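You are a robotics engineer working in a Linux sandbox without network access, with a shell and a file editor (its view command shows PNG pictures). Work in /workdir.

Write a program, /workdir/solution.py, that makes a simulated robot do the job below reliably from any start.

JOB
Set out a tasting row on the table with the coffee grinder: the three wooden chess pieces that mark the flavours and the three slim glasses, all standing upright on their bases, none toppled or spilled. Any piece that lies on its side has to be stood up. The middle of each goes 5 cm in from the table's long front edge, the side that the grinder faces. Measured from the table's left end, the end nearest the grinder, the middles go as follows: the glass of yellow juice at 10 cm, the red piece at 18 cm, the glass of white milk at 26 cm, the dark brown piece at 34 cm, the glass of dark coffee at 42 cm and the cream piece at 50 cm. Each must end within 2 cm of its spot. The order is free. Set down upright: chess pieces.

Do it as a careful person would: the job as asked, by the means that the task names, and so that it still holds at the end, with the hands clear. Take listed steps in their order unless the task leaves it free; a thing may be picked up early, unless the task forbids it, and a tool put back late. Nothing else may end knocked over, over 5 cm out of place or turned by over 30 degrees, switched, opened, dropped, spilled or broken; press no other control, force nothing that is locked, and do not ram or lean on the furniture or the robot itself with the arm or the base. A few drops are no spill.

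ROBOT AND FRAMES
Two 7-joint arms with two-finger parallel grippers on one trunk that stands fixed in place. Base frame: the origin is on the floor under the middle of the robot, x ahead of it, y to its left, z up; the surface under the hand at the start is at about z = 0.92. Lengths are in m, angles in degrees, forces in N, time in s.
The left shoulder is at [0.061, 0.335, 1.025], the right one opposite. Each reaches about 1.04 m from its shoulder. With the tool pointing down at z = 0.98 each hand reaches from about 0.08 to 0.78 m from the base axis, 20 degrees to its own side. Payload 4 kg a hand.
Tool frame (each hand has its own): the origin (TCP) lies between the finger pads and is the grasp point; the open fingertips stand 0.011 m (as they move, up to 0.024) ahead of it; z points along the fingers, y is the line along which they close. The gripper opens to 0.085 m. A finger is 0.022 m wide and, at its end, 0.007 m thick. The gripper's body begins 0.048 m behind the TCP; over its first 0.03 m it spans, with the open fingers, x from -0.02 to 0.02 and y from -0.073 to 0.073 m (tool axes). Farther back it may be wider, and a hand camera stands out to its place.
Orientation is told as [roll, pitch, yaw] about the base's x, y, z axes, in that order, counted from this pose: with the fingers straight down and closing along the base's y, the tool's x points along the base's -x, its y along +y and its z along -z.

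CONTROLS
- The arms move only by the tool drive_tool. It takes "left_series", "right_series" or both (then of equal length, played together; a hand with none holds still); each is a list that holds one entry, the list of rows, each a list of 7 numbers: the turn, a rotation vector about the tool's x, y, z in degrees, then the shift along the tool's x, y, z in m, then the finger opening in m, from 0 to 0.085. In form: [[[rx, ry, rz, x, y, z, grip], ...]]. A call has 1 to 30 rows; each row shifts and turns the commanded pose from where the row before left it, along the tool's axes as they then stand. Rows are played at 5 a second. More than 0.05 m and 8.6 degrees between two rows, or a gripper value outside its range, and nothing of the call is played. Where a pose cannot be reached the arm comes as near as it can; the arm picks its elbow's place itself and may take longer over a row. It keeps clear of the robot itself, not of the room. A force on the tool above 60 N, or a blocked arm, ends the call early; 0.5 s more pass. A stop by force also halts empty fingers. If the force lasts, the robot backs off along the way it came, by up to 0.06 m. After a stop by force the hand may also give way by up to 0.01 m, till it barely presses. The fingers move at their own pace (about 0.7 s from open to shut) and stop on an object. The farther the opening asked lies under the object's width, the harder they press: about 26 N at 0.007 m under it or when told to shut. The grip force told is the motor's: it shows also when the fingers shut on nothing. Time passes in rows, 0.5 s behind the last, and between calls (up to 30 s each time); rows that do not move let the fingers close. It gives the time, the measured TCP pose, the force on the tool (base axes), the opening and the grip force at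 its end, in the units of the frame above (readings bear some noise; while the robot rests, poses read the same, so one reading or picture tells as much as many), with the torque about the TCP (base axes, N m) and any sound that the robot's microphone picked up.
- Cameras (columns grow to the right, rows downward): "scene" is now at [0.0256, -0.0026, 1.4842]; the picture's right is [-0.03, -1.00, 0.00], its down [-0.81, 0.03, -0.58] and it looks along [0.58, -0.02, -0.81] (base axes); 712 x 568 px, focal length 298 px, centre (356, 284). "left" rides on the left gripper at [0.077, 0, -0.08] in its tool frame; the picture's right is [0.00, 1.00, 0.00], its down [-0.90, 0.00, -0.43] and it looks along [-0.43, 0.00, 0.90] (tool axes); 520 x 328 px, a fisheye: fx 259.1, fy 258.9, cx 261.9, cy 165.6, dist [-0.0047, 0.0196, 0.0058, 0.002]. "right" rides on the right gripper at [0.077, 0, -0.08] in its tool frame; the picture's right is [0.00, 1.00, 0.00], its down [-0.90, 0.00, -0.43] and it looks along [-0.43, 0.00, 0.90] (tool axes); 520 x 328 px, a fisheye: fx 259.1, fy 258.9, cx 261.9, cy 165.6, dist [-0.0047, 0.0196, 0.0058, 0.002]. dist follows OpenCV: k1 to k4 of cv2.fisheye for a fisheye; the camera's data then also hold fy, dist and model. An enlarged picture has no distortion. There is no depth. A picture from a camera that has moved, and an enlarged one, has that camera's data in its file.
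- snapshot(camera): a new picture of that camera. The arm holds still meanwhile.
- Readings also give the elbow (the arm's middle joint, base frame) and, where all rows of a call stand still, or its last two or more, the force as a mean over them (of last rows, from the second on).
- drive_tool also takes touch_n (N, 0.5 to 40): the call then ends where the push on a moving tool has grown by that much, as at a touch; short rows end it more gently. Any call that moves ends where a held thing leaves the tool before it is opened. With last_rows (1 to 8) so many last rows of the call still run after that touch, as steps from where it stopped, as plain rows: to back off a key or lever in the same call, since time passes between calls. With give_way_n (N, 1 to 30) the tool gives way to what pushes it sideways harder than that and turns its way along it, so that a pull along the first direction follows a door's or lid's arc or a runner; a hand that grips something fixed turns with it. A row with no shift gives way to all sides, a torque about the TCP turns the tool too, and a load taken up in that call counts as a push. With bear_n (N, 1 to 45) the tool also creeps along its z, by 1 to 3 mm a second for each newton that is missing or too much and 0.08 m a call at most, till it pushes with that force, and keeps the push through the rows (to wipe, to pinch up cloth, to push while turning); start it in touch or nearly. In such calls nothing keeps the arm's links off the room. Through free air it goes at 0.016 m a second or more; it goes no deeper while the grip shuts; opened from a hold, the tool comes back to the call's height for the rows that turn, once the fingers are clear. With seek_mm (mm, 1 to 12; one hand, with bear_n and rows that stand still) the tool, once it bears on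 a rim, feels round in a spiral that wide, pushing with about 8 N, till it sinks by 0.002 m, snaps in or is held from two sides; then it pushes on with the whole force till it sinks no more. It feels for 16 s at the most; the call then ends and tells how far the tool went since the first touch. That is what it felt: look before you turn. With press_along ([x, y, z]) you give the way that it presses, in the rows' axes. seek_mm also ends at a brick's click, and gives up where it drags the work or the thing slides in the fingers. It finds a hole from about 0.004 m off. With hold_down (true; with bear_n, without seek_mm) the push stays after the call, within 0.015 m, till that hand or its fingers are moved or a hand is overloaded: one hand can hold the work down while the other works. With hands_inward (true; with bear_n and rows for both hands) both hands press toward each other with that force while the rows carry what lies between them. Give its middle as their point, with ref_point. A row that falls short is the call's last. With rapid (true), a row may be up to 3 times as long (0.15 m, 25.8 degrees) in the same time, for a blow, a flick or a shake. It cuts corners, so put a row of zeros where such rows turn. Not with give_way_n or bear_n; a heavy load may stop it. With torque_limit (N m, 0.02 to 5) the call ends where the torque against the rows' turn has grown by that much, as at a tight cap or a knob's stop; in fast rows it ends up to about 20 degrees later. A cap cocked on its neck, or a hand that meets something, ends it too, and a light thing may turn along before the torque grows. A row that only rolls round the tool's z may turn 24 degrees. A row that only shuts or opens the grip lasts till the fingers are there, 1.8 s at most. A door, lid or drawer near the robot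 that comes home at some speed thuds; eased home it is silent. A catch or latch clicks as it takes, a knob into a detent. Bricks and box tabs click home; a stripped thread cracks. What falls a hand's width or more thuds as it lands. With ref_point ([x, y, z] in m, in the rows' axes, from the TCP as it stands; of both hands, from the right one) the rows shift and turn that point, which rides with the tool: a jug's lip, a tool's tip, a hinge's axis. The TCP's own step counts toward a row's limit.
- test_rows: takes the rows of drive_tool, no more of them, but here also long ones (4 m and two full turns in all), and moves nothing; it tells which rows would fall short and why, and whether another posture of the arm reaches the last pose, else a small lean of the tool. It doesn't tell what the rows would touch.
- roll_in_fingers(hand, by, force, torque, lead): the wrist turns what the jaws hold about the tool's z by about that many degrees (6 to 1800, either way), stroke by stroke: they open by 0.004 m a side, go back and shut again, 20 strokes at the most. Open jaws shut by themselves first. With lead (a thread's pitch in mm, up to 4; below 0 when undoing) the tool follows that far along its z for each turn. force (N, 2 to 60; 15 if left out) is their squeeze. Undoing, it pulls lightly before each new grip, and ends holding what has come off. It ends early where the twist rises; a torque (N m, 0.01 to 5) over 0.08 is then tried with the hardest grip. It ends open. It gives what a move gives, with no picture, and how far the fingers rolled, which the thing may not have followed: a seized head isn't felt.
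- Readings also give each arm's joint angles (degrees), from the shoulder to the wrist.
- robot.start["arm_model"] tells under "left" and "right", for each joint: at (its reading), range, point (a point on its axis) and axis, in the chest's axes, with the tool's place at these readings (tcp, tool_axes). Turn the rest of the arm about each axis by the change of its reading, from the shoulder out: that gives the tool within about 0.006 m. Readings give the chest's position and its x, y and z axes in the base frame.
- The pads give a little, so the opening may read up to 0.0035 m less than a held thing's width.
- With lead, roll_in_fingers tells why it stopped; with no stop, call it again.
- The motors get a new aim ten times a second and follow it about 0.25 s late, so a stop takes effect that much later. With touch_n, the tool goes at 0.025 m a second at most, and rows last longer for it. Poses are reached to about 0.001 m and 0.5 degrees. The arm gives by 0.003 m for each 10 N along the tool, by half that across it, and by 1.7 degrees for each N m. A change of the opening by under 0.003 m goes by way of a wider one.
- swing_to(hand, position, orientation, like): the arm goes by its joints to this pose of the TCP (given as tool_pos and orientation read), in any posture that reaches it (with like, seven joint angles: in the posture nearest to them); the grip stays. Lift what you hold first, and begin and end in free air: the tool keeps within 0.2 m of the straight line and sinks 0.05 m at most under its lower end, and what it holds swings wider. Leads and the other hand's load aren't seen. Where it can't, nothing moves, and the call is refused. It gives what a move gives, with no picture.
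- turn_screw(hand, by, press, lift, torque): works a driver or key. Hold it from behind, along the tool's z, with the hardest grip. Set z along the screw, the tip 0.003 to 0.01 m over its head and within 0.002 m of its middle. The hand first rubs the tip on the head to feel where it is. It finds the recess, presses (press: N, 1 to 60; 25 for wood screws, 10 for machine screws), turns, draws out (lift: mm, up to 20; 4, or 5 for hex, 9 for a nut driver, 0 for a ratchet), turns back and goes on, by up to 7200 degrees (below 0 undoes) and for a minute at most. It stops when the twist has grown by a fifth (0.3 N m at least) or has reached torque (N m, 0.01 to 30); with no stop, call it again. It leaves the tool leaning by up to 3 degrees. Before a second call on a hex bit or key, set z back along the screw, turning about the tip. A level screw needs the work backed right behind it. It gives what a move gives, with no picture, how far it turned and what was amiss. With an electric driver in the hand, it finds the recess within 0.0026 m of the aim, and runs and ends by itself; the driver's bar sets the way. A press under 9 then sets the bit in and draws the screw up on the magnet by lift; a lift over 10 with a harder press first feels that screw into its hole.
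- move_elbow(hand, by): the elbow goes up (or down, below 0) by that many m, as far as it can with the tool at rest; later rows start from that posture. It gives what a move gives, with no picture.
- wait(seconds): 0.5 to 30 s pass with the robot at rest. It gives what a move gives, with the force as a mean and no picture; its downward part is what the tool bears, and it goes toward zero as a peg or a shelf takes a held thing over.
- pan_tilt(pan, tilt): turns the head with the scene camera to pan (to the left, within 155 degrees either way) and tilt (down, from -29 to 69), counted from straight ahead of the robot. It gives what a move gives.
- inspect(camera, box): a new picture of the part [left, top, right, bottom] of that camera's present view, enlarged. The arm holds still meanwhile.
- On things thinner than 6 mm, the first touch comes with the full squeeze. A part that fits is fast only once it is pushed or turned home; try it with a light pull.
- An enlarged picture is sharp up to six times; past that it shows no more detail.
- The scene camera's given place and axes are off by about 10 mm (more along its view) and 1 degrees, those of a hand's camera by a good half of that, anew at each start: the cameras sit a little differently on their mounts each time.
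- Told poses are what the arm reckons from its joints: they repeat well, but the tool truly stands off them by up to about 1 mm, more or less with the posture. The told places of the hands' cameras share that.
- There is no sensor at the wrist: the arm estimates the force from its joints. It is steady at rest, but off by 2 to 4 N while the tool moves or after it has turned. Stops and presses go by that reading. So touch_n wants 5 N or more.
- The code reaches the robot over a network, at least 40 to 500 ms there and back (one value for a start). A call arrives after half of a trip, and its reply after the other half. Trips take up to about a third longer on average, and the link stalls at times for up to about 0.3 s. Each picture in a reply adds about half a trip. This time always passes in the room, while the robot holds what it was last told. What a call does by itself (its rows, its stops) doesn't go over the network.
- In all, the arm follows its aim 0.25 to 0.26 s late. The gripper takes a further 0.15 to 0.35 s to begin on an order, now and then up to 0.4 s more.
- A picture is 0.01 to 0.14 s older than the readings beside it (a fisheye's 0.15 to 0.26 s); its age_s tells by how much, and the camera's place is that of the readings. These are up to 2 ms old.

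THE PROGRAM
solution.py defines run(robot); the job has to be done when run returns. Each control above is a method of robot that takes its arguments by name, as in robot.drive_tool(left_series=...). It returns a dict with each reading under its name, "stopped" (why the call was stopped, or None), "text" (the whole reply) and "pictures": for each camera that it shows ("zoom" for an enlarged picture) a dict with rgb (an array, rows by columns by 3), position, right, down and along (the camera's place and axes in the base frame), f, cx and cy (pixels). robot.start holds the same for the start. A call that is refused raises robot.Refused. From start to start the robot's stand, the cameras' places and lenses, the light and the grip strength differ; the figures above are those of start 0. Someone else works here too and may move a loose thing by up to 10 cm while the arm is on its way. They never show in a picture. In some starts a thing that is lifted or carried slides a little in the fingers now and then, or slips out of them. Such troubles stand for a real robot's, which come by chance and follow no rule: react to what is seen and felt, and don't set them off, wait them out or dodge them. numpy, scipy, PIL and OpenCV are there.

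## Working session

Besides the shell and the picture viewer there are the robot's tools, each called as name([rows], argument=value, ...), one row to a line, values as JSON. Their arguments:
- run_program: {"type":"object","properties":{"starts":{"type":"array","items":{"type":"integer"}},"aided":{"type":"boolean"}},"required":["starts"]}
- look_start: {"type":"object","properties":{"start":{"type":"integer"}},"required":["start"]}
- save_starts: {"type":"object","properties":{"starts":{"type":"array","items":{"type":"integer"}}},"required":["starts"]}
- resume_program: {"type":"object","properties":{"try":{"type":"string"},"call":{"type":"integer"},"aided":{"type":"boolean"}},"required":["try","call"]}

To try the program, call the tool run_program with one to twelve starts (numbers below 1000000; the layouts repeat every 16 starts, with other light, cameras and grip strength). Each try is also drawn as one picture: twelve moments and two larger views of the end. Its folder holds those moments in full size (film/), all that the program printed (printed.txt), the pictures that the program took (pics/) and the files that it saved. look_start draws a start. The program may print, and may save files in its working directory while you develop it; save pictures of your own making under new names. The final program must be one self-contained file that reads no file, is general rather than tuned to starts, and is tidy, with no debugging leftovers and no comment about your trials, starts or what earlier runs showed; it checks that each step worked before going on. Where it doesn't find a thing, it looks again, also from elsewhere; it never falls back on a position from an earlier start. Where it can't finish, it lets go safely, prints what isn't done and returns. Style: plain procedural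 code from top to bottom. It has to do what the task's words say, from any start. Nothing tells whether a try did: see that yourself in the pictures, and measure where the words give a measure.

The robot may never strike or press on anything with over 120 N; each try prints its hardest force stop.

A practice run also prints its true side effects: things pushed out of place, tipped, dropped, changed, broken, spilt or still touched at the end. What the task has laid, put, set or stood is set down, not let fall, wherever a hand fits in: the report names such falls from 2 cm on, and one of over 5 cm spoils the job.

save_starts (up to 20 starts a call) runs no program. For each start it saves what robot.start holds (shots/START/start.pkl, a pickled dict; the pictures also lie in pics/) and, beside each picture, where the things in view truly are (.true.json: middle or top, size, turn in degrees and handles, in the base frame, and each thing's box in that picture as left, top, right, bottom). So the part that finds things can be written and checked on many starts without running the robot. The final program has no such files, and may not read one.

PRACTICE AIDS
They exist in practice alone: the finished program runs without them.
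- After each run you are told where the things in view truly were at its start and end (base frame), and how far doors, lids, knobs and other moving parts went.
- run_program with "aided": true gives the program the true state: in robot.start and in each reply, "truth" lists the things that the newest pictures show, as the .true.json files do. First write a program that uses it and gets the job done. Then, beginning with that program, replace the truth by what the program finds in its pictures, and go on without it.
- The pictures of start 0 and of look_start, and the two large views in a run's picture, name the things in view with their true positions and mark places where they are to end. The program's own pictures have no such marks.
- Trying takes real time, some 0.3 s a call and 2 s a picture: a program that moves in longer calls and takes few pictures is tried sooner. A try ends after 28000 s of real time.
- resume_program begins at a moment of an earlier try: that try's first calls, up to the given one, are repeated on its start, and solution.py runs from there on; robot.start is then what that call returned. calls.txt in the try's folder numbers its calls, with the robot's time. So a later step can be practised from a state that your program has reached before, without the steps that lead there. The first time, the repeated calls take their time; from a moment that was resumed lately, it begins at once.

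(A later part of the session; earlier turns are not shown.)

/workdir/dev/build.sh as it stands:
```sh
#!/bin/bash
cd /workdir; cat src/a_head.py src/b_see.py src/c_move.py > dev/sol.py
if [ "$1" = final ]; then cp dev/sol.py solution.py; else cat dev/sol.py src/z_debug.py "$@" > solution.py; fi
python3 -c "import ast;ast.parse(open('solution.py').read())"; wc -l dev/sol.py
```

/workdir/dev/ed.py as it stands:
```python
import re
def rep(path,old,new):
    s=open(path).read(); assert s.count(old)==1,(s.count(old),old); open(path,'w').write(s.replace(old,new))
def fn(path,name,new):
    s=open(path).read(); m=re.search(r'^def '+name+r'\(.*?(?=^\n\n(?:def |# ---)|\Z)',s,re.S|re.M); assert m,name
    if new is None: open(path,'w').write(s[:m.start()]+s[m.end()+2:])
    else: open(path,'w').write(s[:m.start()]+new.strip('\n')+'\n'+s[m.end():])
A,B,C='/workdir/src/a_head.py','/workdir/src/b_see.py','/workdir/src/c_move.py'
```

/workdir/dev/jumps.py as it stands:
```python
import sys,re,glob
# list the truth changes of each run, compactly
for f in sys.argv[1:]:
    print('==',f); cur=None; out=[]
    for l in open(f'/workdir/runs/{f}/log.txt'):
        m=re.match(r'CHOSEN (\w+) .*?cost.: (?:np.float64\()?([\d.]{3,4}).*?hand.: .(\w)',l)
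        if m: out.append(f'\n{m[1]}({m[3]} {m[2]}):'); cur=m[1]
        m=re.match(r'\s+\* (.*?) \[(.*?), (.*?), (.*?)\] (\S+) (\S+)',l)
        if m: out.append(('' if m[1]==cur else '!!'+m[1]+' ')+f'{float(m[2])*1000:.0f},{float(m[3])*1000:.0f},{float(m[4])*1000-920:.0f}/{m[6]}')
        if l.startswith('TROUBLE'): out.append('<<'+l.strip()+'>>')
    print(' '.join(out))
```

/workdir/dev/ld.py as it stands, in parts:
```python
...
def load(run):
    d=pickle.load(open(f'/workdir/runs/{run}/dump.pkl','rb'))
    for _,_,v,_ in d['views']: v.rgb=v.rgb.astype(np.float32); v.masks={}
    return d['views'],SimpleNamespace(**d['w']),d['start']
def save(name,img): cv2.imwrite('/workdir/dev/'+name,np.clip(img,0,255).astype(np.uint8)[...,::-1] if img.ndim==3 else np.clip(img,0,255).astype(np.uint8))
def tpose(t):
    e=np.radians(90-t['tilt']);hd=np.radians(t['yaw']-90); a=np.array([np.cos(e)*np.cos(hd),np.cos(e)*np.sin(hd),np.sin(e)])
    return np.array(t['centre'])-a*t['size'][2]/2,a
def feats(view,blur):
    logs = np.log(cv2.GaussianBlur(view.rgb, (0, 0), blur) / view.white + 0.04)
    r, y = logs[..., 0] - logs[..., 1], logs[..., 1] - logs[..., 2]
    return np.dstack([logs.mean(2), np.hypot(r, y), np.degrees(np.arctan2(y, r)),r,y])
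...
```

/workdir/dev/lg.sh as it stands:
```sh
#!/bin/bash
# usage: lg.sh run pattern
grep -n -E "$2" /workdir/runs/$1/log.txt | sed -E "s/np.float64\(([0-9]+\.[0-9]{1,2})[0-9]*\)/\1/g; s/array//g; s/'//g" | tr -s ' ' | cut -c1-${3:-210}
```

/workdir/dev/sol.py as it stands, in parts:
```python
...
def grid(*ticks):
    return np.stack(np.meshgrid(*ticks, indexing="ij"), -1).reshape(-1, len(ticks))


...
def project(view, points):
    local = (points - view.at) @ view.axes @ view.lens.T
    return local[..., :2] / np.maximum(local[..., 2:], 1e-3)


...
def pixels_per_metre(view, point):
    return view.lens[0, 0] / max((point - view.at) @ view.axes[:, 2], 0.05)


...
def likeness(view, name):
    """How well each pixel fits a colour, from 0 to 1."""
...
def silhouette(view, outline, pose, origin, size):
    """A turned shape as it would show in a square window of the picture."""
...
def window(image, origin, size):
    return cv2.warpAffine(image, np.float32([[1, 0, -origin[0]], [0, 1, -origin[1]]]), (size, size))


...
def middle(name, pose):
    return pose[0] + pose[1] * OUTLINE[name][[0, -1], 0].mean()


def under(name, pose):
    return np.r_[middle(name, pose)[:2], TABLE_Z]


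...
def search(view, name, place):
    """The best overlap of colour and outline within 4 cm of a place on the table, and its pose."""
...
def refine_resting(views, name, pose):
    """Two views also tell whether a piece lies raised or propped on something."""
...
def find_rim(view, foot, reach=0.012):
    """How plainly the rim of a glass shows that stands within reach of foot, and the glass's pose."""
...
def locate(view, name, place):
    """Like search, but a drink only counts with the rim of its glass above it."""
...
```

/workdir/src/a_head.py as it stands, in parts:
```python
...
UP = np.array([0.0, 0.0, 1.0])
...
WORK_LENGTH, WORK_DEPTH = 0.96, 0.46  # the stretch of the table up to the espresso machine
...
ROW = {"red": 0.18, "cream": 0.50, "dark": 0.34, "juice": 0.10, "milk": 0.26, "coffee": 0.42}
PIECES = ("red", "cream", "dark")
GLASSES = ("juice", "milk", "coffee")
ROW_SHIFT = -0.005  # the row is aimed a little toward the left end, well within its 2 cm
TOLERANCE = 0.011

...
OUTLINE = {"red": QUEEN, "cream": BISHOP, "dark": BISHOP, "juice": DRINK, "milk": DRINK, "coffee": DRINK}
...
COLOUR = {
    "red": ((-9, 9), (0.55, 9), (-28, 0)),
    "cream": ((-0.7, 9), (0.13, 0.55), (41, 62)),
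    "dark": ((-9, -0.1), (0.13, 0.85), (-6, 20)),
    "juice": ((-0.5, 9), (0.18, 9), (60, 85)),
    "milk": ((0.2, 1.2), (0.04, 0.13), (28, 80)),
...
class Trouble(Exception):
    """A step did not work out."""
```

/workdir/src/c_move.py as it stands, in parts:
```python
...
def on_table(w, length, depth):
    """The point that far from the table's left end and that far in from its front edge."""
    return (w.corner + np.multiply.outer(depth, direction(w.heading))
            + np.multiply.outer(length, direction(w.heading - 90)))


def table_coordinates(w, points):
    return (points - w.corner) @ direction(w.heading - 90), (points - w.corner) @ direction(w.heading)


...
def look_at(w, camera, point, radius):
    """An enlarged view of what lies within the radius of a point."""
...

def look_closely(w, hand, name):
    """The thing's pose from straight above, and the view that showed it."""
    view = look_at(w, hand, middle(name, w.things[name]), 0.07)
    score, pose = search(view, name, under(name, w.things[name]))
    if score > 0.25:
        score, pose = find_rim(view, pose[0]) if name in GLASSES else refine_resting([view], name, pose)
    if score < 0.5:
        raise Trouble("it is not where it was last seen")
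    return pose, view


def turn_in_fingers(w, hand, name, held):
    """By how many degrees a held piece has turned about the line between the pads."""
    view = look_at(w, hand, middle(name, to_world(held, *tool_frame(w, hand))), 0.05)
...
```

run_program(starts=[43,44,48], aided=true)

```text
start 43: the program ran to its end; ended at 627 s after 283 calls; force stops 0; side effects: none; picture: runs/013_start43/film.png
truly, at the start (base frame, m): chess queen middle [0.627, 0.242, 0.928], turned -110.0 degrees; machine table top [0.53, 0.0, 0.92], turned -90.0 degrees; chess bishop middle [0.558, -0.416, 0.931], turned 2.0 degrees; chess bishop middle [0.556, -0.116, 0.928], turned -180.0 degrees; aroma glass middle [0.58, 0.35, 0.969], turned -90.0 degrees; aroma glass middle [0.64, 0.09, 0.969], turned -90.0 degrees; aroma glass middle [0.65, 0.0, 0.969], turned -90.0 degrees; black-handled portafilter middle [0.5, -0.21, 0.941], turned -90.0 degrees; tamping mat middle [0.51, -0.27, 0.923], turned -90.0 degrees; wood-handled portafilter middle [0.5, -0.325, 0.941], turned -90.0 degrees; knock box middle [0.75, 0.23, 0.967], turned -90.0 degrees
truly, at the end (base frame, m): chess queen middle [0.441, 0.255, 0.947], turned -102.0 degrees; machine table top [0.53, 0.0, 0.92], turned -90.0 degrees; chess bishop middle [0.441, 0.095, 0.945], turned 74.0 degrees; chess bishop middle [0.44, -0.065, 0.945], turned 103.0 degrees; aroma glass middle [0.441, 0.335, 0.969], turned -90.0 degrees; aroma glass middle [0.443, 0.176, 0.969], turned -15.0 degrees; aroma glass middle [0.443, 0.014, 0.969], turned -60.0 degrees; espresso machine power switch middle [0.497, -0.56, 1.281], turned to 50.0 degrees (shut 0.0, open 50.0); wood-handled portafilter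 middle [0.5, -0.325, 0.941], turned -90.0 degrees; tamping mat middle [0.51, -0.27, 0.923], turned -90.0 degrees; black-handled portafilter middle [0.5, -0.21, 0.941], turned -90.0 degrees
truly, parts that move: espresso machine power switch turns from 0 (shut) to 50 (open) degrees: 50 at the start, 50 to 50 on the way, 50 at the end; grinder power switch turns from 0 (shut) to 50 (open) degrees: 50 at the start, 50 to 50 on the way, 50 at the end; grind key slides from 0 (shut) to 2 (open) mm: -0 at the start, -0 to -0 on the way, -0 at the end
The tasting row is set out.

start 44: the program ran to its end; ended at 778 s after 444 calls; force stops 0; side effects: none; picture: runs/013_start44/film.png
truly, at the start (base frame, m): chess queen middle [0.677, 0.242, 0.928], turned -110.0 degrees; machine table top [0.58, 0.0, 0.92], turned -90.0 degrees; chess bishop middle [0.608, -0.416, 0.931], turned 2.0 degrees; chess bishop middle [0.606, -0.116, 0.928], turned -180.0 degrees; aroma glass middle [0.63, 0.35, 0.969], turned -90.0 degrees; aroma glass middle [0.69, 0.09, 0.969], turned -90.0 degrees; aroma glass middle [0.7, 0.0, 0.969], turned -90.0 degrees; black-handled portafilter middle [0.55, -0.21, 0.941], turned -90.0 degrees; tamping mat middle [0.56, -0.27, 0.923], turned -90.0 degrees; wood-handled portafilter middle [0.55, -0.325, 0.941], turned -90.0 degrees
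truly, at the end (base frame, m): chess queen middle [0.49, 0.254, 0.947], turned 89.0 degrees; machine table top [0.58, 0.0, 0.92], turned -90.0 degrees; chess bishop middle [0.488, 0.094, 0.945], turned 65.0 degrees; chess bishop middle [0.49, -0.065, 0.945], turned 96.0 degrees; aroma glass middle [0.49, 0.335, 0.969], turned -90.0 degrees; aroma glass middle [0.488, 0.174, 0.969], turned -75.0 degrees; aroma glass middle [0.7, 0.0, 0.969], turned -90.0 degrees; wood-handled portafilter middle [0.55, -0.325, 0.941], turned -90.0 degrees
truly, parts that move: grinder power switch turns from 0 (shut) to 50 (open) degrees: 50 at the start, 50 to 50 on the way, 50 at the end; grind key slides from 0 (shut) to 2 (open) mm: -0 at the start, -0 to -0 on the way, -0 at the end
Trouble with the glass of coffee: it is not where it was last seen
Trouble with the glass of coffee: it is not where it was last seen
Trouble with the glass of coffee: it is not where it was last seen
Trouble with the glass of coffee: it is not where it was last seen
Trouble with the glass of coffee: it is not where it was last seen
Trouble with the glass of coffee: it is not where it was last seen
Trouble with the glass of coffee: it is not where it was last seen
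Trouble with the glass of coffee: it is not where it was last seen
Trouble with the glass of coffee: it is not where it was last seen
Trouble with the glass of coffee: it is not where it was last seen
Not done: the glass of coffee

start 48: the program ran to its end; ended at 576 s after 282 calls; force stops 0; side effects: none; picture: runs/013_start48/film.png
truly, at the start (base frame, m): chess queen middle [0.627, 0.292, 0.928], turned -110.0 degrees; machine table top [0.53, 0.05, 0.92], turned -90.0 degrees; chess bishop middle [0.558, -0.366, 0.931], turned 2.0 degrees; chess bishop middle [0.556, -0.066, 0.928], turned -180.0 degrees; aroma glass middle [0.58, 0.4, 0.969], turned -90.0 degrees; aroma glass middle [0.64, 0.14, 0.969], turned -90.0 degrees; aroma glass middle [0.65, 0.05, 0.969], turned -90.0 degrees; black-handled portafilter middle [0.5, -0.16, 0.941], turned -90.0 degrees; tamping mat middle [0.51, -0.22, 0.923], turned -90.0 degrees; wood-handled portafilter middle [0.5, -0.275, 0.941], turned -90.0 degrees; grind key middle [0.797, 0.08, 1.155], slid to -0.0 (shut 0.0, open 0.002)
truly, at the end (base frame, m): chess queen middle [0.441, 0.305, 0.947], turned 143.0 degrees; machine table top [0.53, 0.05, 0.92], turned -90.0 degrees; chess bishop middle [0.44, 0.145, 0.945], turned 64.0 degrees; chess bishop middle [0.44, -0.015, 0.945], turned 113.0 degrees; aroma glass middle [0.441, 0.386, 0.969], turned -90.0 degrees; aroma glass middle [0.443, 0.226, 0.969], turned -16.0 degrees; aroma glass middle [0.44, 0.065, 0.969], turned -45.0 degrees; espresso machine power switch middle [0.497, -0.51, 1.281], turned to 50.0 degrees (shut 0.0, open 50.0); first brew key middle [0.518, -0.67, 1.27], slid to -0.0 (shut 0.0, open 0.002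); wood-handled portafilter middle [0.5, -0.275, 0.941], turned -90.0 degrees; tamping mat middle [0.51, -0.22, 0.923], turned -90.0 degrees
truly, parts that move: grind key slides from 0 (shut) to 2 (open) mm: -0 at the start, -0 to -0 on the way, -0 at the end; espresso machine power switch turns from 0 (shut) to 50 (open) degrees: 50 at the start, 50 to 50 on the way, 50 at the end; first brew key slides from 0 (shut) to 2 (open) mm: -0 at the start, -0 to -0 on the way, -0 at the end; grinder power switch turns from 0 (shut) to 50 (open) degrees: 50 at the start, 50 to 50 on the way, 50 at the end
The tasting row is set out.
```

```bash
cd /workdir && python3 dev/jumps.py 013_start43 013_start48 013_start44 | cut -c1-170; dev/lg.sh 013_start44 'CHOSEN coffee|SCENE' 250; awk '/CHOSEN coffee/{c++} c==1' runs/013_start44/log.txt | tr -s ' ' | cut -c1-140 | head -24
```

```text
== 013_start43

juice(l 0.00): 580,349,61/1 442,335,61/1 441,335,61/1 441,335,49/1 441,335,49/0 
milk(l 0.64): 640,90,61/0 443,176,61/1 443,177,61/1 443,175,49/0 443,176,49/0 
coffee(l 0.50): 650,0,61/1 442,15,61/1 443,15,60/1 443,15,49/1 443,14,49/0 
red(l 3.47): 629,244,9/94 628,244,21/94 591,284,38/46 571,330,38/2 571,330,38/1 570,330,27/1 570,331,27/0 
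red(l 0.47): 570,332,27/0 570,331,39/0 440,255,40/0 441,255,40/0 441,255,27/0 
cream(r 0.48): 557,-116,9/94 557,-116,23/94 492,-79,37/46 440,-65,36/2 440,-65,25/1 440,-65,25/0 
dark(r 6.53): 557,-415,12/102 557,-415,47/102 498,-257,50/102 532,-70,21/102 532,-70,22/102 532,-70,11/101 531,-70,8/95 
dark(r 1.24): 531,-69,8/96 531,-69,22/95 569,56,39/48 441,95,37/1 441,95,37/1 441,95,25/0
== 013_start48

juice(l 0.05): 581,401,49/2 441,385,49/2 440,385,49/1 441,386,49/0 
milk(l 0.59): 638,139,49/0 638,139,61/0 443,226,61/0 443,226,60/1 443,226,49/0 
coffee(l 0.52): 649,48,49/0 648,48,61/1 441,65,63/1 441,65,62/1 441,64,49/1 440,65,49/0 
red(l 2.97): 628,293,9/94 628,293,21/94 574,281,37/47 571,341,36/1 571,340,36/1 571,341,36/1 571,340,27/0 
red(l 0.43): 570,341,27/0 570,341,40/0 440,305,38/1 440,305,39/1 441,305,27/1 441,305,27/0 
cream(r 0.49): 555,-66,21/96 491,-31,36/48 440,-15,36/1 440,-15,25/1 440,-15,25/0 
dark(r 6.49): 558,-366,11/102 558,-366,41/102 498,-183,48/102 530,22,21/102 530,21,21/102 530,22,11/102 529,22,8/95 
dark(r 1.41): 530,22,9/94 529,22,22/94 440,145,34/1 441,145,35/1 441,145,25/1 440,145,25/0
== 013_start44

juice(l 0.00): 629,350,60/0 491,335,62/1 490,335,49/0 
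milk(l 0.72): 690,89,62/0 488,174,61/0 489,174,61/0 488,174,49/0 
coffee(l 0.52): <<TROUBLE move_thing it is not where it was last seen>> 
coffee(r 0.69): <<TROUBLE move_thing it is not where it was last seen>> 
coffee(l 0.69): <<TROUBLE move_thing it is not where it was last seen>> 
coffee(r 0.74): <<TROUBLE move_thing it is not where it was last seen>> 
coffee(r 0.76): <<TROUBLE move_thing it is not where it was last seen>> 
coffee(l 0.77): <<TROUBLE move_thing it is not where it was last seen>> 
coffee(r 0.81): <<TROUBLE move_thing it is not where it was last seen>> 
coffee(r 0.86): <<TROUBLE move_thing it is not where it was last seen>> 
coffee(l 0.90): <<TROUBLE move_thing it is not where it was last seen>> 
coffee(r 0.91): <<TROUBLE move_thing it is not where it was last seen>> 
red(l 5.31): 677,242,9/95 677,243,24/95 580,249,22/95 581,249,8/95 580,249,8/95 
red(l 2.63): 579,248,9/94 579,249,22/94 618,156,36/47 540,88,38/1 540,89,39/0 539,89,39/0 540,89,39/0 539,89,27/0 
red(l 0.77): 539,88,27/0 539,89,39/0 490,254,40/0 490,254,39/0 490,254,27/0 
cream(r 0.49): 606,-116,9/94 606,-116,21/94 541,-79,37/47 490,-64,36/1 490,-65,37/1 490,-65,25/0 
dark(r 6.51): 606,-416,11/103 606,-416,47/103 549,-234,50/103 579,-32,23/103 580,-31,12/103 578,-33,8/95 
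dark(r 0.56): 578,-33,9/94 578,-33,23/94 489,94,37/0 488,94,37/0 489,94,37/0 488,94,25/0
96:SCENE 52s [(scene, ([ 2.9, -15.3, -12.4]), ([ 0.01, -0.86, -1.41])), (left, ([-1.7, 4.3, 8.6]), ([-0.27, -0.22, 0.06])), (right, ([ 1.7, -2.3, -9.5]), ([-0.24, -0.26, -0.44]))] 15074
193:CHOSEN coffee 0s {cost: 0.52, hand: left, opening: 0.072, grasp: ([ 0.6976, -0.0015, 0.986 , -40. , 20. ]), release: ([ 0.49 , 0.0143, 0.986 , -10. , 20. ])}
222:CHOSEN coffee 0s {cost: 0.69, hand: right, opening: 0.072, grasp: ([ 0.6977, -0.0016, 0.986 , 20. , 32. ]), release: ([ 0.49 , 0.0143, 0.986 , 5. , 32. ])}
254:CHOSEN coffee 0s {cost: 0.69, hand: left, opening: 0.072, grasp: ([ 0.6975, -0.0014, 0.986 , -20. , 32. ]), release: ([ 0.49 , 0.0143, 0.986 , -5. , 32. ])}
283:CHOSEN coffee 0s {cost: 0.74, hand: right, opening: 0.072, grasp: ([ 0.6978, -0.0014, 0.986 , 0. , 32. ]), release: ([ 0.49 , 0.0143, 0.986 , 0. , 32. ])}
320:CHOSEN coffee 0s {cost: 0.76, hand: right, opening: 0.072, grasp: ([ 0.6977, -0.0015, 0.986 , 40. , 32. ]), release: ([ 0.49 , 0.0143, 0.986 , 10. , 32. ])}
350:CHOSEN coffee 0s {cost: 0.77, hand: left, opening: 0.072, grasp: ([ 0.6975, -0.0014, 0.986 , -40. , 32. ]), release: ([ 0.49 , 0.0143, 0.986 , 5. , 32. ])}
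379:CHOSEN coffee 0s {cost: 0.81, hand: right, opening: 0.072, grasp: ([ 0.6976, -0.0014, 0.986 , 60. , 20. ]), release: ([ 0.49 , 0.0143, 0.986 , 0. , 20. ])}
409:CHOSEN coffee 0s {cost: 0.86, hand: right, opening: 0.072, grasp: ([ 0.6977, -0.0015, 0.986 , 60. , 32. ]), release: ([ 0.49 , 0.0143, 0.986 , 0. , 32. ])}
439:CHOSEN coffee 0s {cost: 0.90, hand: left, opening: 0.072, grasp: ([ 0.6978, -0.0014, 0.986 , -60. , 32. ]), release: ([ 0.49 , 0.0143, 0.986 , 0. , 32. ])}
468:CHOSEN coffee 0s {cost: 0.91, hand: right, opening: 0.072, grasp: ([ 0.6976, -0.0015, 0.986 , 40. , 20. ]), release: ([ 0.49 , 0.0143, 0.986 , 10. , 20. ])}
CHOSEN coffee 0s {'cost': np.float64(0.5268255179645982), 'hand': 'left', 'opening': 0.072, 'grasp': array([ 0.6976, -0.0015, 0.986 , -40. ,
 # 124 249s drive l [0.6379, 0.0381, 1.0802] [-0.1, 14.9, 139.6] g 0.0852 q [24 38 -2 48 -2 79 15] 
 # 126 snapshot {'camera': 'left'}
 # 127 inspect {'camera': 'scene', 'box': [152, 170, 388, 407]}
 # 128 inspect {'camera': 'scene', 'box': [358, 170, 594, 407]}
 rim 0.40 [0.487 0.1702 0.92 ]
 fit red 1 0.89 [0.6766 0.242 0.9285] hd 162 rise -5 err [-0.4 0. 0.5] tilt 0
 fit cream 1 0.85 [ 0.6054 -0.1173 0.9285] hd 91 rise -5 err [-0.6 -1.3 0.5] tilt 0
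 fit dark 1 0.87 [ 0.6087 -0.4167 0.9285] hd -98 rise -5 err [ 0.7 -0.7 -2.5] tilt -7
 rim 0.40 [0.4895 0.3325 0.92 ]
 # 130 inspect {'camera': 'left', 'box': [164, 17, 328, 181]}
TROUBLE move_thing it is not where it was last seen
 # 131 255s drive l [0.6374, 0.0386, 1.0805] [-0.1, 15.1, 139.6] g 0.0852 q [24 37 -2 49 -2 79 15] 
 # 132 258s drive l [0.3986, 0.1607, 1.1308] [0.2, 0.1, 152.7] g 0.0852 q [26 9 -1 81 0 90 1] 
 # 133 262s swing l [0.2368, 0.4826, 1.1602] [0.2, -0.2, -139.9] g 0.0852 q [-45 -11 -3 95 -1 96 2] 
 # 134 inspect {'camera': 'scene', 'box': [152, 170, 388, 407]}
 # 135 inspect {'camera': 'scene', 'box': [358, 170, 594, 407]}
 rim 0.37 [0.4895 0.3325 0.92 ]
 rim 0.38 [0.4872 0.1707 0.92 ]
 rim 0.31 [ 0.6975 -0.0014 0.92 ]
 rim 0.28 [ 0.6977 -0.0016 0.92 ]
 fit red 1 0.89 [0.6769 0.2418 0.9285] hd 162 rise -5 err [-0.1 -0.2 0.5] tilt 0
 fit cream 1 0.83 [ 0.6044 -0.1167 0.9285] hd 93 rise -5 err [-1.6 -0.7 0.5] tilt 0
 fit dark 1 0.88 [ 0.6088 -0.4165 0.9285] hd -99 rise -5 err [ 0.8 -0.5 -2.5] tilt -7
```

```bash
cd /workdir/dev && cat > a20.py <<'E'
from ld import *
views,w,start=load('013_start44')
vs=[(n,c,v,T) for n,c,v,T in views if c!='scene' and 128<n<260 and v.rgb.shape[0]!=420][:3]
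rows=[]
for n,c,v,T in vs:
    p=np.r_[T['coffee']['centre'][:2],0.92]
    print(n,c,v.white,v.rgb.shape,search(v,'coffee',p),find_rim(v,p))
    F=feats(v,2.7); px=project(v,p+UP*0.041).astype(int); print(F[px[1]-20:px[1]+21:20,px[0]-20:px[0]+21:20].reshape(-1,5))
    im=np.vstack([cv2.resize(v.rgb,(400,400)),cv2.resize(np.dstack([likeness(v,'coffee')*255]*3),(400,400))]); rows.append(im)
save('o.png',np.hstack(rows))
E
python3 a20.py
```

```text
130 left [ 78. 100. 114.] (520, 520, 3) (0.0, (array([0.7 , 0.  , 0.92]), array([0., 0., 1.]))) (np.float32(0.9589811), (array([ 0.6998, -0.0006,  0.92  ]), array([0., 0., 1.])))
[[  0.1542   0.0571 -11.7252   0.0559  -0.0116]
 [  0.1525   0.0561 -10.3922   0.0552  -0.0101]
 [  0.1524   0.0583 -12.0252   0.057   -0.0121]
 [  0.1525   0.059  -11.4149   0.0579  -0.0117]
 [  0.1518   0.0591 -12.0056   0.0578  -0.0123]
 [  0.1529   0.0609 -12.3179   0.0595  -0.013 ]
 [  0.1561   0.058  -13.5038   0.0564  -0.0136]
 [  0.1573   0.061  -10.4472   0.06    -0.0111]
 [  0.1521   0.0567 -12.0892   0.0555  -0.0119]]
144 right [84. 88. 92.] (520, 520, 3) (0.0, (array([0.7 , 0.  , 0.92]), array([0., 0., 1.]))) (np.float32(0.9595455), (array([ 0.7012, -0.0006,  0.92  ]), array([0., 0., 1.])))
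[[ 0.1663  0.0552 -8.8468  0.0546 -0.0085]
 [ 0.1652  0.0561 -7.729   0.0556 -0.0075]
 [ 0.1666  0.0561 -7.9359  0.0556 -0.0077]
 [ 0.1637  0.0561 -8.3026  0.0555 -0.0081]
 [ 0.1677  0.0564 -7.1212  0.056  -0.007 ]
 [ 0.1644  0.0564 -9.2869  0.0557 -0.0091]
 [ 0.1666  0.0563 -9.052   0.0556 -0.0089]
 [ 0.1662  0.0561 -7.5506  0.0556 -0.0074]
 [ 0.1642  0.0548 -8.4348  0.0542 -0.008 ]]
158 left [ 78. 100. 114.] (520, 520, 3) (0.0, (array([0.7 , 0.  , 0.92]), array([0., 0., 1.]))) (np.float32(0.954262), (array([ 0.7006, -0.0008,  0.92  ]), array([0., 0., 1.])))
[[  0.104    0.0548 -11.0195   0.0538  -0.0105]
 [  0.0962   0.0579 -15.5726   0.0558  -0.0155]
 [  0.099    0.0591 -12.7587   0.0577  -0.0131]
 [  0.096    0.0574 -14.0386   0.0557  -0.0139]
 [  0.1006   0.06   -11.1744   0.0589  -0.0116]
 [  0.0975   0.0554 -13.6256   0.0538  -0.013 ]
 [  0.1016   0.056  -13.2281   0.0546  -0.0128]
 [  0.0916   0.0542 -13.1865   0.0528  -0.0124]
 [  0.0975   0.0576 -14.1157   0.0558  -0.014 ]]
```

View /workdir/dev/o.png

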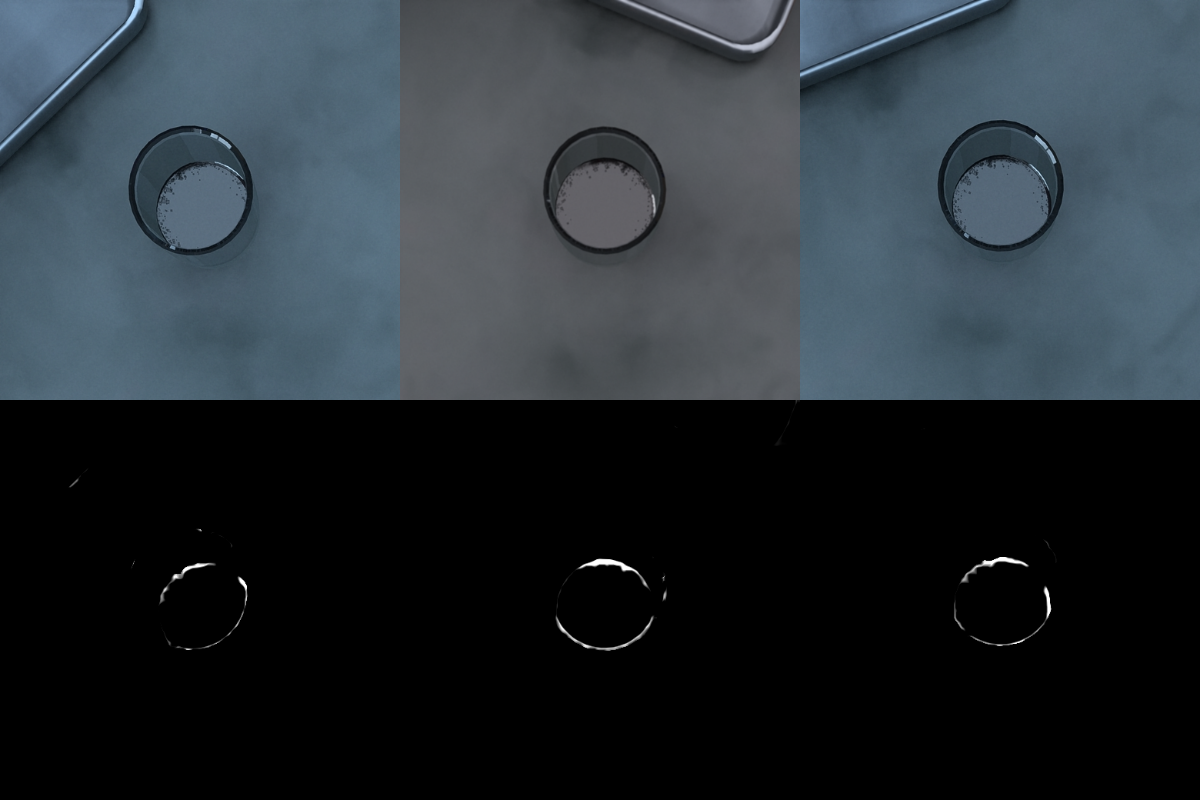

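```bash
cd /workdir/dev && cat > e22.py <<'E'
from ed import *
fn(C,'look_closely','''
def look_closely(w, hand, name):
    """The thing's pose from straight above, and the view that showed it."""
    view = look_at(w, hand, middle(name, w.things[name]), 0.07)
    place = under(name, w.things[name])
    if name in GLASSES:
        score, pose = find_rim(view, place, 0.03)
    else:
        score, pose = refine_resting([view], name, search(view, name, place)[1])
    if score < 0.5:
        raise Trouble("it is not where it was last seen")
    return pose, view
''')
rep(A,"TOLERANCE = 0.011","TOLERANCE = 0.01")
E
python3 e22.py; ./build.sh; cat > margins.py <<'E'
from ld import *
import re
for run in sys.argv[1:]:
    views,w,start=load(run)
    hv=[(n,v,T) for n,c,v,T in views if c=='scene'][1:]
    out=[]
    for pair in (hv[2:4],hv[-2:]):
        T=pair[1][2]; s=''
        for n in ROW:
            p=np.r_[T[n]['centre'][:2],0.92]
            r=max(((*locate(v,n,p),v) for _,v,_ in pair),key=lambda r:r[0])
            s+=f' {n[:2]} {r[0]:.2f}'+(f'/{find_rim(r[2],p)[0]:.2f}' if n in GLASSES else '')+f' {np.linalg.norm(under(n,r[1])-p)*1000:.0f}'
        out.append(s)
    L=open(f'/workdir/runs/{run}/log.txt').read()
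    close={}
    for m in re.finditer(r"inspect \{'camera': '(?:left|right)'.*\n((?:   (?:fit|rim).*\n)+)",L):
        for k in re.finditer(r'(?:fit (\w+) 1|(rim)) ([\d.]+)',m[1]): n=k[1] or k[2]; close[n]=min(close.get(n,1),float(k[3]))
    print(run[-7:],' |'.join(out),'|',' '.join(f'{k[:2]} {v}' for k,v in close.items()),flush=True)
E
python3 margins.py $(cd ../runs; ls -d 01[123]_* | while read d; do [ -f $d/dump.pkl ] && echo $d; done)
```

```text
1222 dev/sol.py
_start1  re 0.84 2 cr 0.79 1 da 0.76 0 ju 0.87/0.38 2 mi 0.79/0.30 2 co 0.73/0.22 2 | re 0.89 1 cr 0.89 1 da 0.73 1 ju 0.87/0.36 2 mi 0.78/0.38 3 co 0.57/0.47 2 | re 0.88 cr 0.88 da 0.73 ri 0.95
start32  re 0.85 2 cr 0.78 1 da 0.77 3 ju 0.86/0.36 2 mi 0.79/0.31 2 co 0.78/0.24 2 | re 0.89 2 cr 0.88 3 da 0.71 3 ju 0.87/0.34 2 mi 0.75/0.34 4 co 0.57/0.43 4 | re 0.84 cr 0.88 da 0.69 ri 0.94
_start5  re 0.84 2 cr 0.79 2 da 0.81 1 ju 0.85/0.44 1 mi 0.79/0.37 1 co 0.78/0.30 3 | re 0.91 1 cr 0.87 0 da 0.80 1 ju 0.84/0.38 2 mi 0.79/0.38 2 co 0.82/0.39 2 | re 0.87 cr 0.9 da 0.68 ri 0.95
_start7  re 0.83 2 cr 0.79 2 da 0.73 1 ju 0.88/0.33 2 mi 0.79/0.31 3 co 0.74/0.22 4 | re 0.90 2 cr 0.88 3 da 0.72 3 ju 0.85/0.30 3 mi 0.80/0.35 4 co 0.59/0.42 5 | re 0.88 cr 0.89 da 0.7 ri 0.96
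start35  re 0.84 1 cr 0.79 2 da 0.70 1 ju 0.87/0.36 1 mi 0.78/0.27 1 co 0.72/0.24 3 | re 0.89 2 cr 0.89 3 da 0.68 3 ju 0.88/0.35 1 mi 0.77/0.38 3 co 0.55/0.45 3 | re 0.87 cr 0.89 da 0.69 ri 0.97
start37  re 0.87 2 cr 0.45 1 da 0.77 6 ju 0.85/0.41 0 mi 0.78/0.31 3 co 0.77/0.27 3 | re 0.88 0 cr 0.82 3 da 0.66 2 ju 0.84/0.36 3 mi 0.75/0.36 2 co 0.79/0.39 3 | re 0.86 cr 0.89 da 0.74 ri 0.94
start39  re 0.83 3 cr 0.82 0 da 0.76 1 ju 0.88/0.44 4 mi 0.80/0.41 3 co 0.83/0.35 1 | re 0.92 1 cr 0.91 1 da 0.74 1 ju 0.85/0.46 0 mi 0.81/0.51 1 co 0.58/0.58 3 | re 0.83 cr 0.88 da 0.52 ri 0.95
start40  re 0.85 2 cr 0.82 2 da 0.83 0 ju 0.83/0.48 3 mi 0.84/0.40 2 co 0.81/0.39 3 | re 0.91 2 cr 0.90 3 da 0.78 3 ju 0.82/0.42 2 mi 0.74/0.44 4 co 0.79/0.43 4 | re 0.87 cr 0.89 da 0.7 ri 0.94
start42  re 0.86 2 cr 0.80 1 da 0.82 1 ju 0.85/0.40 3 mi 0.80/0.32 3 co 0.76/0.24 2 | re 0.89 3 cr 0.89 3 da 0.73 3 ju 0.87/0.33 3 mi 0.76/0.34 4 co 0.84/0.33 3 | re 0.87 cr 0.89 da 0.66 ri 0.95
start43  re 0.85 2 cr 0.81 0 da 0.77 0 ju 0.88/0.39 3 mi 0.80/0.33 2 co 0.79/0.29 2 | re 0.90 2 cr 0.91 2 da 0.78 2 ju 0.85/0.42 1 mi 0.81/0.44 3 co 0.67/0.50 3 | ri 0.96 re 0.91 cr 0.89 da 0.74
start44  re 0.85 0 cr 0.82 2 da 0.83 0 ju 0.84/0.43 1 mi 0.79/0.35 2 co 0.82/0.28 3 | re 0.90 2 cr 0.89 2 da 0.75 2 ju 0.86/0.38 2 mi 0.77/0.38 3 co 0.80/0.28 3 | ri 0.97 re 0.87 cr 0.88 da 0.73
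start48  re 0.83 3 cr 0.81 4 da 0.79 0 ju 0.89/0.52 2 mi 0.79/0.35 3 co 0.80/0.30 4 | re 0.90 3 cr 0.91 5 da 0.75 5 ju 0.89/0.49 4 mi 0.79/0.46 5 co 0.61/0.56 6 | ri 0.94 re 0.91 cr 0.87 da 0.73
```

```bash
cd /workdir/dev && cat > show.py <<'E'
from ld import *
# show.py run:name:call ...
cols=[]
for a in sys.argv[1:]:
    run,name,call=a.split(':'); views,w,start=load(run)
    n,c,v,T=min(views,key=lambda x:abs(x[0]-int(call)))
    p=np.array(T[name]['centre']); s=pixels_per_metre(v,p); size=int(0.13*s); o=np.round(project(v,p))-size//2
    print(run,n,c,v.white,locate(v,name,np.r_[p[:2],0.92])[0])
    pose=tpose(T[name]) if name in PIECES else (np.r_[p[:2],0.92],UP)
    m=silhouette(v,OUTLINE[name],pose,o,size)>0.9; F=feats(v,1.2)
    print(np.percentile(np.column_stack([window(F[...,i],o,size)[m] for i in range(3)]),[10,30,50,70,90],axis=0).T.round(2))
    cols.append(np.vstack([cv2.resize(window(v.rgb,o,size),(300,300)),cv2.resize(np.dstack([window(likeness(v,name),o,size)*255]*3),(300,300))]))
save('o.png',np.hstack(cols))
E
grep -n -B1 "fit dark . 0.5" ../runs/012_start39/log.txt | head -5; grep -m4 "inspect" ../runs/012_start37/log.txt; grep "inspect" ../runs/012_start35/log.txt | tail -2;  grep -B3 "fit dark 1 0.52" ../runs/012_start39/log.txt
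```

```text
360-   fit dark 2 0.65 [0.4903 0.0897 0.9283] hd -51 rise -4 err [ 1.3 -1.3  0.3] tilt -1
361:   fit dark 1 0.52 [0.4903 0.09   0.9283] hd -51 rise -4 err [ 1.3 -1.   0.3] tilt -1
  # 6 inspect {'camera': 'scene', 'box': [198, 186, 388, 376]}
  # 7 inspect {'camera': 'scene', 'box': [363, 185, 551, 373]}
  # 70 inspect {'camera': 'scene', 'box': [196, 189, 388, 381]}
  # 71 inspect {'camera': 'scene', 'box': [363, 189, 556, 382]}
  # 303 inspect {'camera': 'scene', 'box': [133, 181, 379, 427]}
  # 304 inspect {'camera': 'scene', 'box': [347, 182, 593, 428]}
  # 205 410s drive l [0.4983, 0.0783, 0.9825] [0.2, -19.9, 128.6] g 0.0425 q [ 33  44  -1  55   6 100  18] 
  # 207 inspect {'camera': 'left', 'box': [173, 95, 362, 284]}
   fit dark 2 0.65 [0.4903 0.0897 0.9283] hd -51 rise -4 err [ 1.3 -1.3  0.3] tilt -1
   fit dark 1 0.52 [0.4903 0.09   0.9283] hd -51 rise -4 err [ 1.3 -1.   0.3] tilt -1
```

```bash
cd /workdir/dev && python3 show.py 012_start37:cream:71 012_start37:dark:71 012_start39:dark:207 012_start35:coffee:303
```

```text
012_start37 71 scene [104. 108. 111.] 0.45003727078437805
[[-0.39  0.05  0.42  0.68  0.81]
 [ 0.09  0.18  0.24  0.29  0.33]
 [58.16 59.86 61.46 66.72 73.97]]
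012_start37 71 scene [104. 108. 111.] 0.7691416144371033
[[-1.41 -1.15 -0.94 -0.7  -0.21]
 [ 0.02  0.11  0.21  0.31  0.49]
 [ 3.87  8.11 11.66 15.97 66.47]]
012_start39 207 left [84. 91. 98.] 0.449514240026474
[[ -1.59  -1.25  -1.03  -0.59  -0.02]
 [  0.06   0.1    0.18   0.26   0.36]
 [-17.39  -5.78  -1.34   2.79   8.53]]
012_start35 303 scene [71. 77. 78.] 0.5515936017036438
[[ -1.04  -0.54   0.11   0.25   0.27]
 [  0.03   0.04   0.04   0.05   0.08]
 [-43.25 -22.46 -14.49  -7.71   5.52]]
```

View /workdir/dev/o.png

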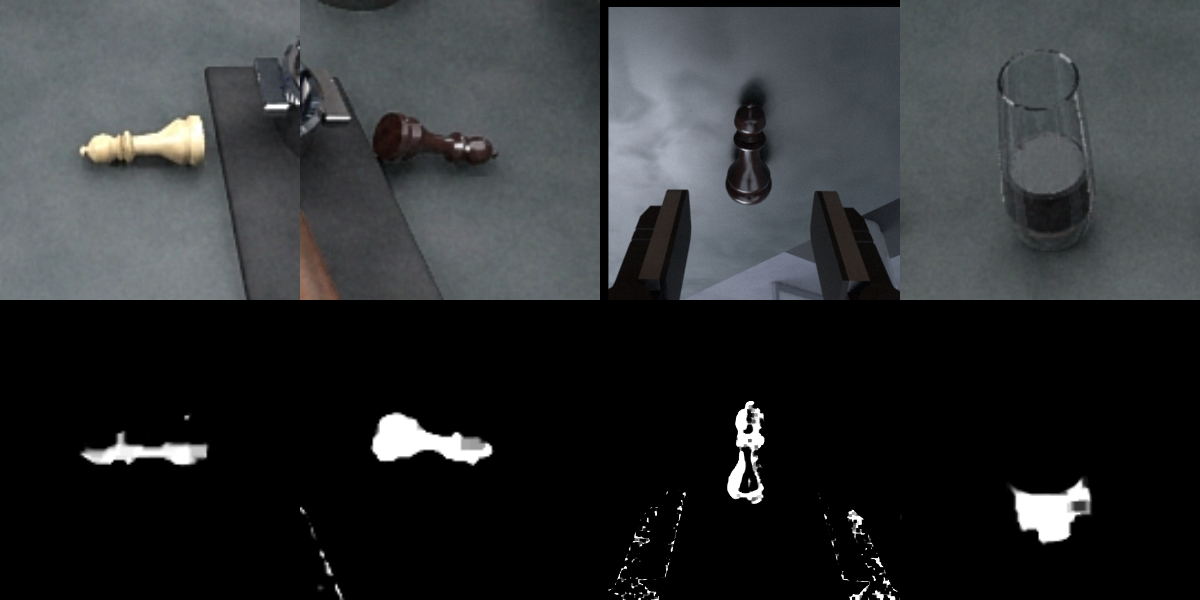

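```bash
cd /workdir/dev && cat > mkbench.py <<'E'
from ld import *
import glob,os
B=[]
for f in sorted(glob.glob('/workdir/runs/0*/dump.pkl')):
    run=f.split('/')[-2]
    if run<'009': continue
    views,w,start=load(run)
    hv=[(n,v,T) for n,c,v,T in views if c=='scene'][1:]
    pairs=[hv[2:4]]+([hv[-2:]] if len(hv)>6 else [])
    close=[]
    for n,c,v,T in views:
        if c!='scene' and v.rgb.shape[0]!=420:
            name=min(ROW,key=lambda k:np.linalg.norm(project(v,np.array(T[k]['centre']))-260))
            if name in PIECES and T[name]['centre'][2]<0.948: close.append((n,name,v,T))
    for v in [v for p in pairs for _,v,_ in p]+[x[2] for x in close]: v.rgb=v.rgb.astype(np.uint8)
    B.append(dict(run=run,corner=w.corner,heading=w.heading,pairs=pairs,close=close))
pickle.dump(B,open('bench.pkl','wb')); print(len(B))
E
python3 mkbench.py; cat > bench.py <<'E'
from ld import *
B=pickle.load(open('bench.pkl','rb'))
def fresh(v): v=SimpleNamespace(**vars(v)); v.rgb=v.rgb.astype(np.float32); v.masks={}; return v
def bench(name):
    tr=[];fa=[];cl=[]
    for b in B:
        w=SimpleNamespace(corner=b['corner'],heading=b['heading'])
        places=on_table(w,*grid(np.arange(0.03,WORK_LENGTH,0.06),np.arange(0.03,0.4,0.06)).T)
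        for pair in b['pairs']:
            T=pair[1][2]; vs=[fresh(v) for _,v,_ in pair]; p=np.r_[T[name]['centre'][:2],0.92]
            s,pose=max((locate(v,name,p) for v in vs),key=lambda r:r[0])
            tr.append((round(float(s),2),b['run'][-2:]+('' if name in GLASSES or pose[1]@tpose(T[name])[1]>0.9 else '!')))
            if pair is b['pairs'][-1]:
                R=[locate(v,name,q) for q in places for v in vs]
                R=[(s,under(name,q)) for s,q in R if np.linalg.norm(under(name,q)-p)>0.03 and min(table_coordinates(w,under(name,q)))>(0.02 if name in GLASSES else 0)]
                s,q=max(R,key=lambda r:r[0]); fa.append((round(float(s),2),b['run'][-2:],*np.round(table_coordinates(w,q),2).tolist()))
        for n,k,v,T in b['close']:
            if k==name:
                v=fresh(v); s,pose=refine_resting([v],name,tpose(T[name]) if T[name]['tilt']>20 else (np.r_[T[name]['centre'][:2],0.92],UP))
                cl.append((round(float(s),2),b['run'][-2:],n,round(float(np.linalg.norm((middle(name,pose)-T[name]['centre'])[:2])*1000),1)))
    print(name,COLOUR[name]); print(' true',sorted(tr)[:5],'med',np.median([t[0] for t in tr])); print(' false',sorted(fa)[::-1][:4])
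    if cl: print(' close',sorted(cl)[:4],'med',np.median([t[0] for t in cl]),'err',np.mean([t[3] for t in cl]).round(2),max(t[3] for t in cl),flush=True)
if __name__=='__main__':
    name=sys.argv[1]
    for c in sys.argv[2:]:
        if c!='-': COLOUR[name]=eval(c)
        bench(name)
E
export OMP_NUM_THREADS=1 OPENBLAS_NUM_THREADS=1
timeout 560 python3 bench.py cream - "((-0.7,9),(0.13,0.55),(41,70))" "((-0.7,9),(0.13,0.55),(41,80))" > b1.txt 2>&1 &
timeout 560 python3 bench.py dark - "((-9,-0.1),(0.11,0.75),(-11,21))" "((-9,-0.1),(0.09,0.7),(-16,22))" > b2.txt 2>&1; wait; cat b1.txt b2.txt
```

```text
27
cream ((-0.7, 9), (0.13, 0.55), (41, 62))
 true [(0.45, '37!'), (0.78, '27'), (0.78, '29'), (0.78, '32'), (0.78, '32')] med 0.81
 false [(0.49, '22', 0.1, 0.36), (0.48, '31', 0.57, 0.15), (0.48, '30', 0.57, 0.14), (0.48, '29', 0.57, 0.14)]
 close [(0.0, '32', 239, 0.0), (0.0, '32', 253, 0.0), (0.0, '32', 267, 0.0), (0.0, '32', 281, 0.0)] med 0.89 err 0.66 2.1
cream ((-0.7, 9), (0.13, 0.55), (41, 70))
 true [(0.63, '37'), (0.78, '27'), (0.78, '29'), (0.78, '32'), (0.78, '32')] med 0.81
 false [(0.63, '35', 0.07, 0.07), (0.63, '20', 0.04, 0.22), (0.62, '48', 0.07, 0.06), (0.62, '27', 0.04, 0.21)]
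 close [(0.0, '32', 239, 0.0), (0.0, '32', 253, 0.0), (0.0, '32', 267, 0.0), (0.0, '32', 281, 0.0)] med 0.89 err 0.67 2.1
cream ((-0.7, 9), (0.13, 0.55), (41, 80))
 true [(0.78, '27'), (0.78, '29'), (0.78, '32'), (0.78, '32'), (0.78, 't7')] med 0.81
 false [(0.66, '27', 0.04, 0.21), (0.65, '35', 0.07, 0.07), (0.64, '22', 0.04, 0.21), (0.63, '48', 0.07, 0.06)]
 close [(0.0, '32', 239, 0.0), (0.0, '32', 253, 0.0), (0.0, '32', 267, 0.0), (0.0, '32', 281, 0.0)] med 0.89 err 0.67 2.1
dark ((-9, -0.1), (0.13, 0.85), (-6, 20))
 true [(0.66, '37'), (0.68, '35'), (0.7, '23'), (0.7, '35'), (0.71, '32')] med 0.77
 false [(0.42, '26', 0.82, 0.15), (0.42, '24', 0.82, 0.15), (0.4, '31', 0.82, 0.15), (0.39, '28', 0.82, 0.15)]
 close [(0.52, '39', 207, 1.2), (0.66, '42', 213, 1.9), (0.67, 't5', 234, 1.9), (0.69, '32', 213, 1.2)] med 0.8 err 1.21 2.7
dark ((-9, -0.1), (0.11, 0.75), (-11, 21))
 true [(0.68, '23'), (0.69, '39'), (0.7, '35'), (0.72, '22'), (0.72, 't1')] med 0.79
 false [(0.49, '21', 0.42, 0.29), (0.48, '24', 0.41, 0.29), (0.47, '28', 0.41, 0.29), (0.47, '27', 0.41, 0.28)]
 close [(0.64, '39', 207, 1.1), (0.72, '42', 213, 1.9), (0.72, 't5', 234, 1.9), (0.75, '32', 213, 1.3)] med 0.81 err 1.17 2.6
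dark ((-9, -0.1), (0.09, 0.7), (-16, 22))
 true [(0.65, '23'), (0.65, 't1'), (0.67, '39'), (0.67, 't7'), (0.68, 't7')] med 0.79
 false [(0.7, '28', 0.42, 0.29), (0.67, '21', 0.42, 0.28), (0.59, '29', 0.43, 0.29), (0.59, '27', 0.43, 0.28)]
 close [(0.73, '39', 207, 1.1), (0.77, '42', 213, 1.8), (0.77, 't5', 234, 1.9), (0.78, '40', 207, 1.0)] med 0.83 err 1.18 2.7
```

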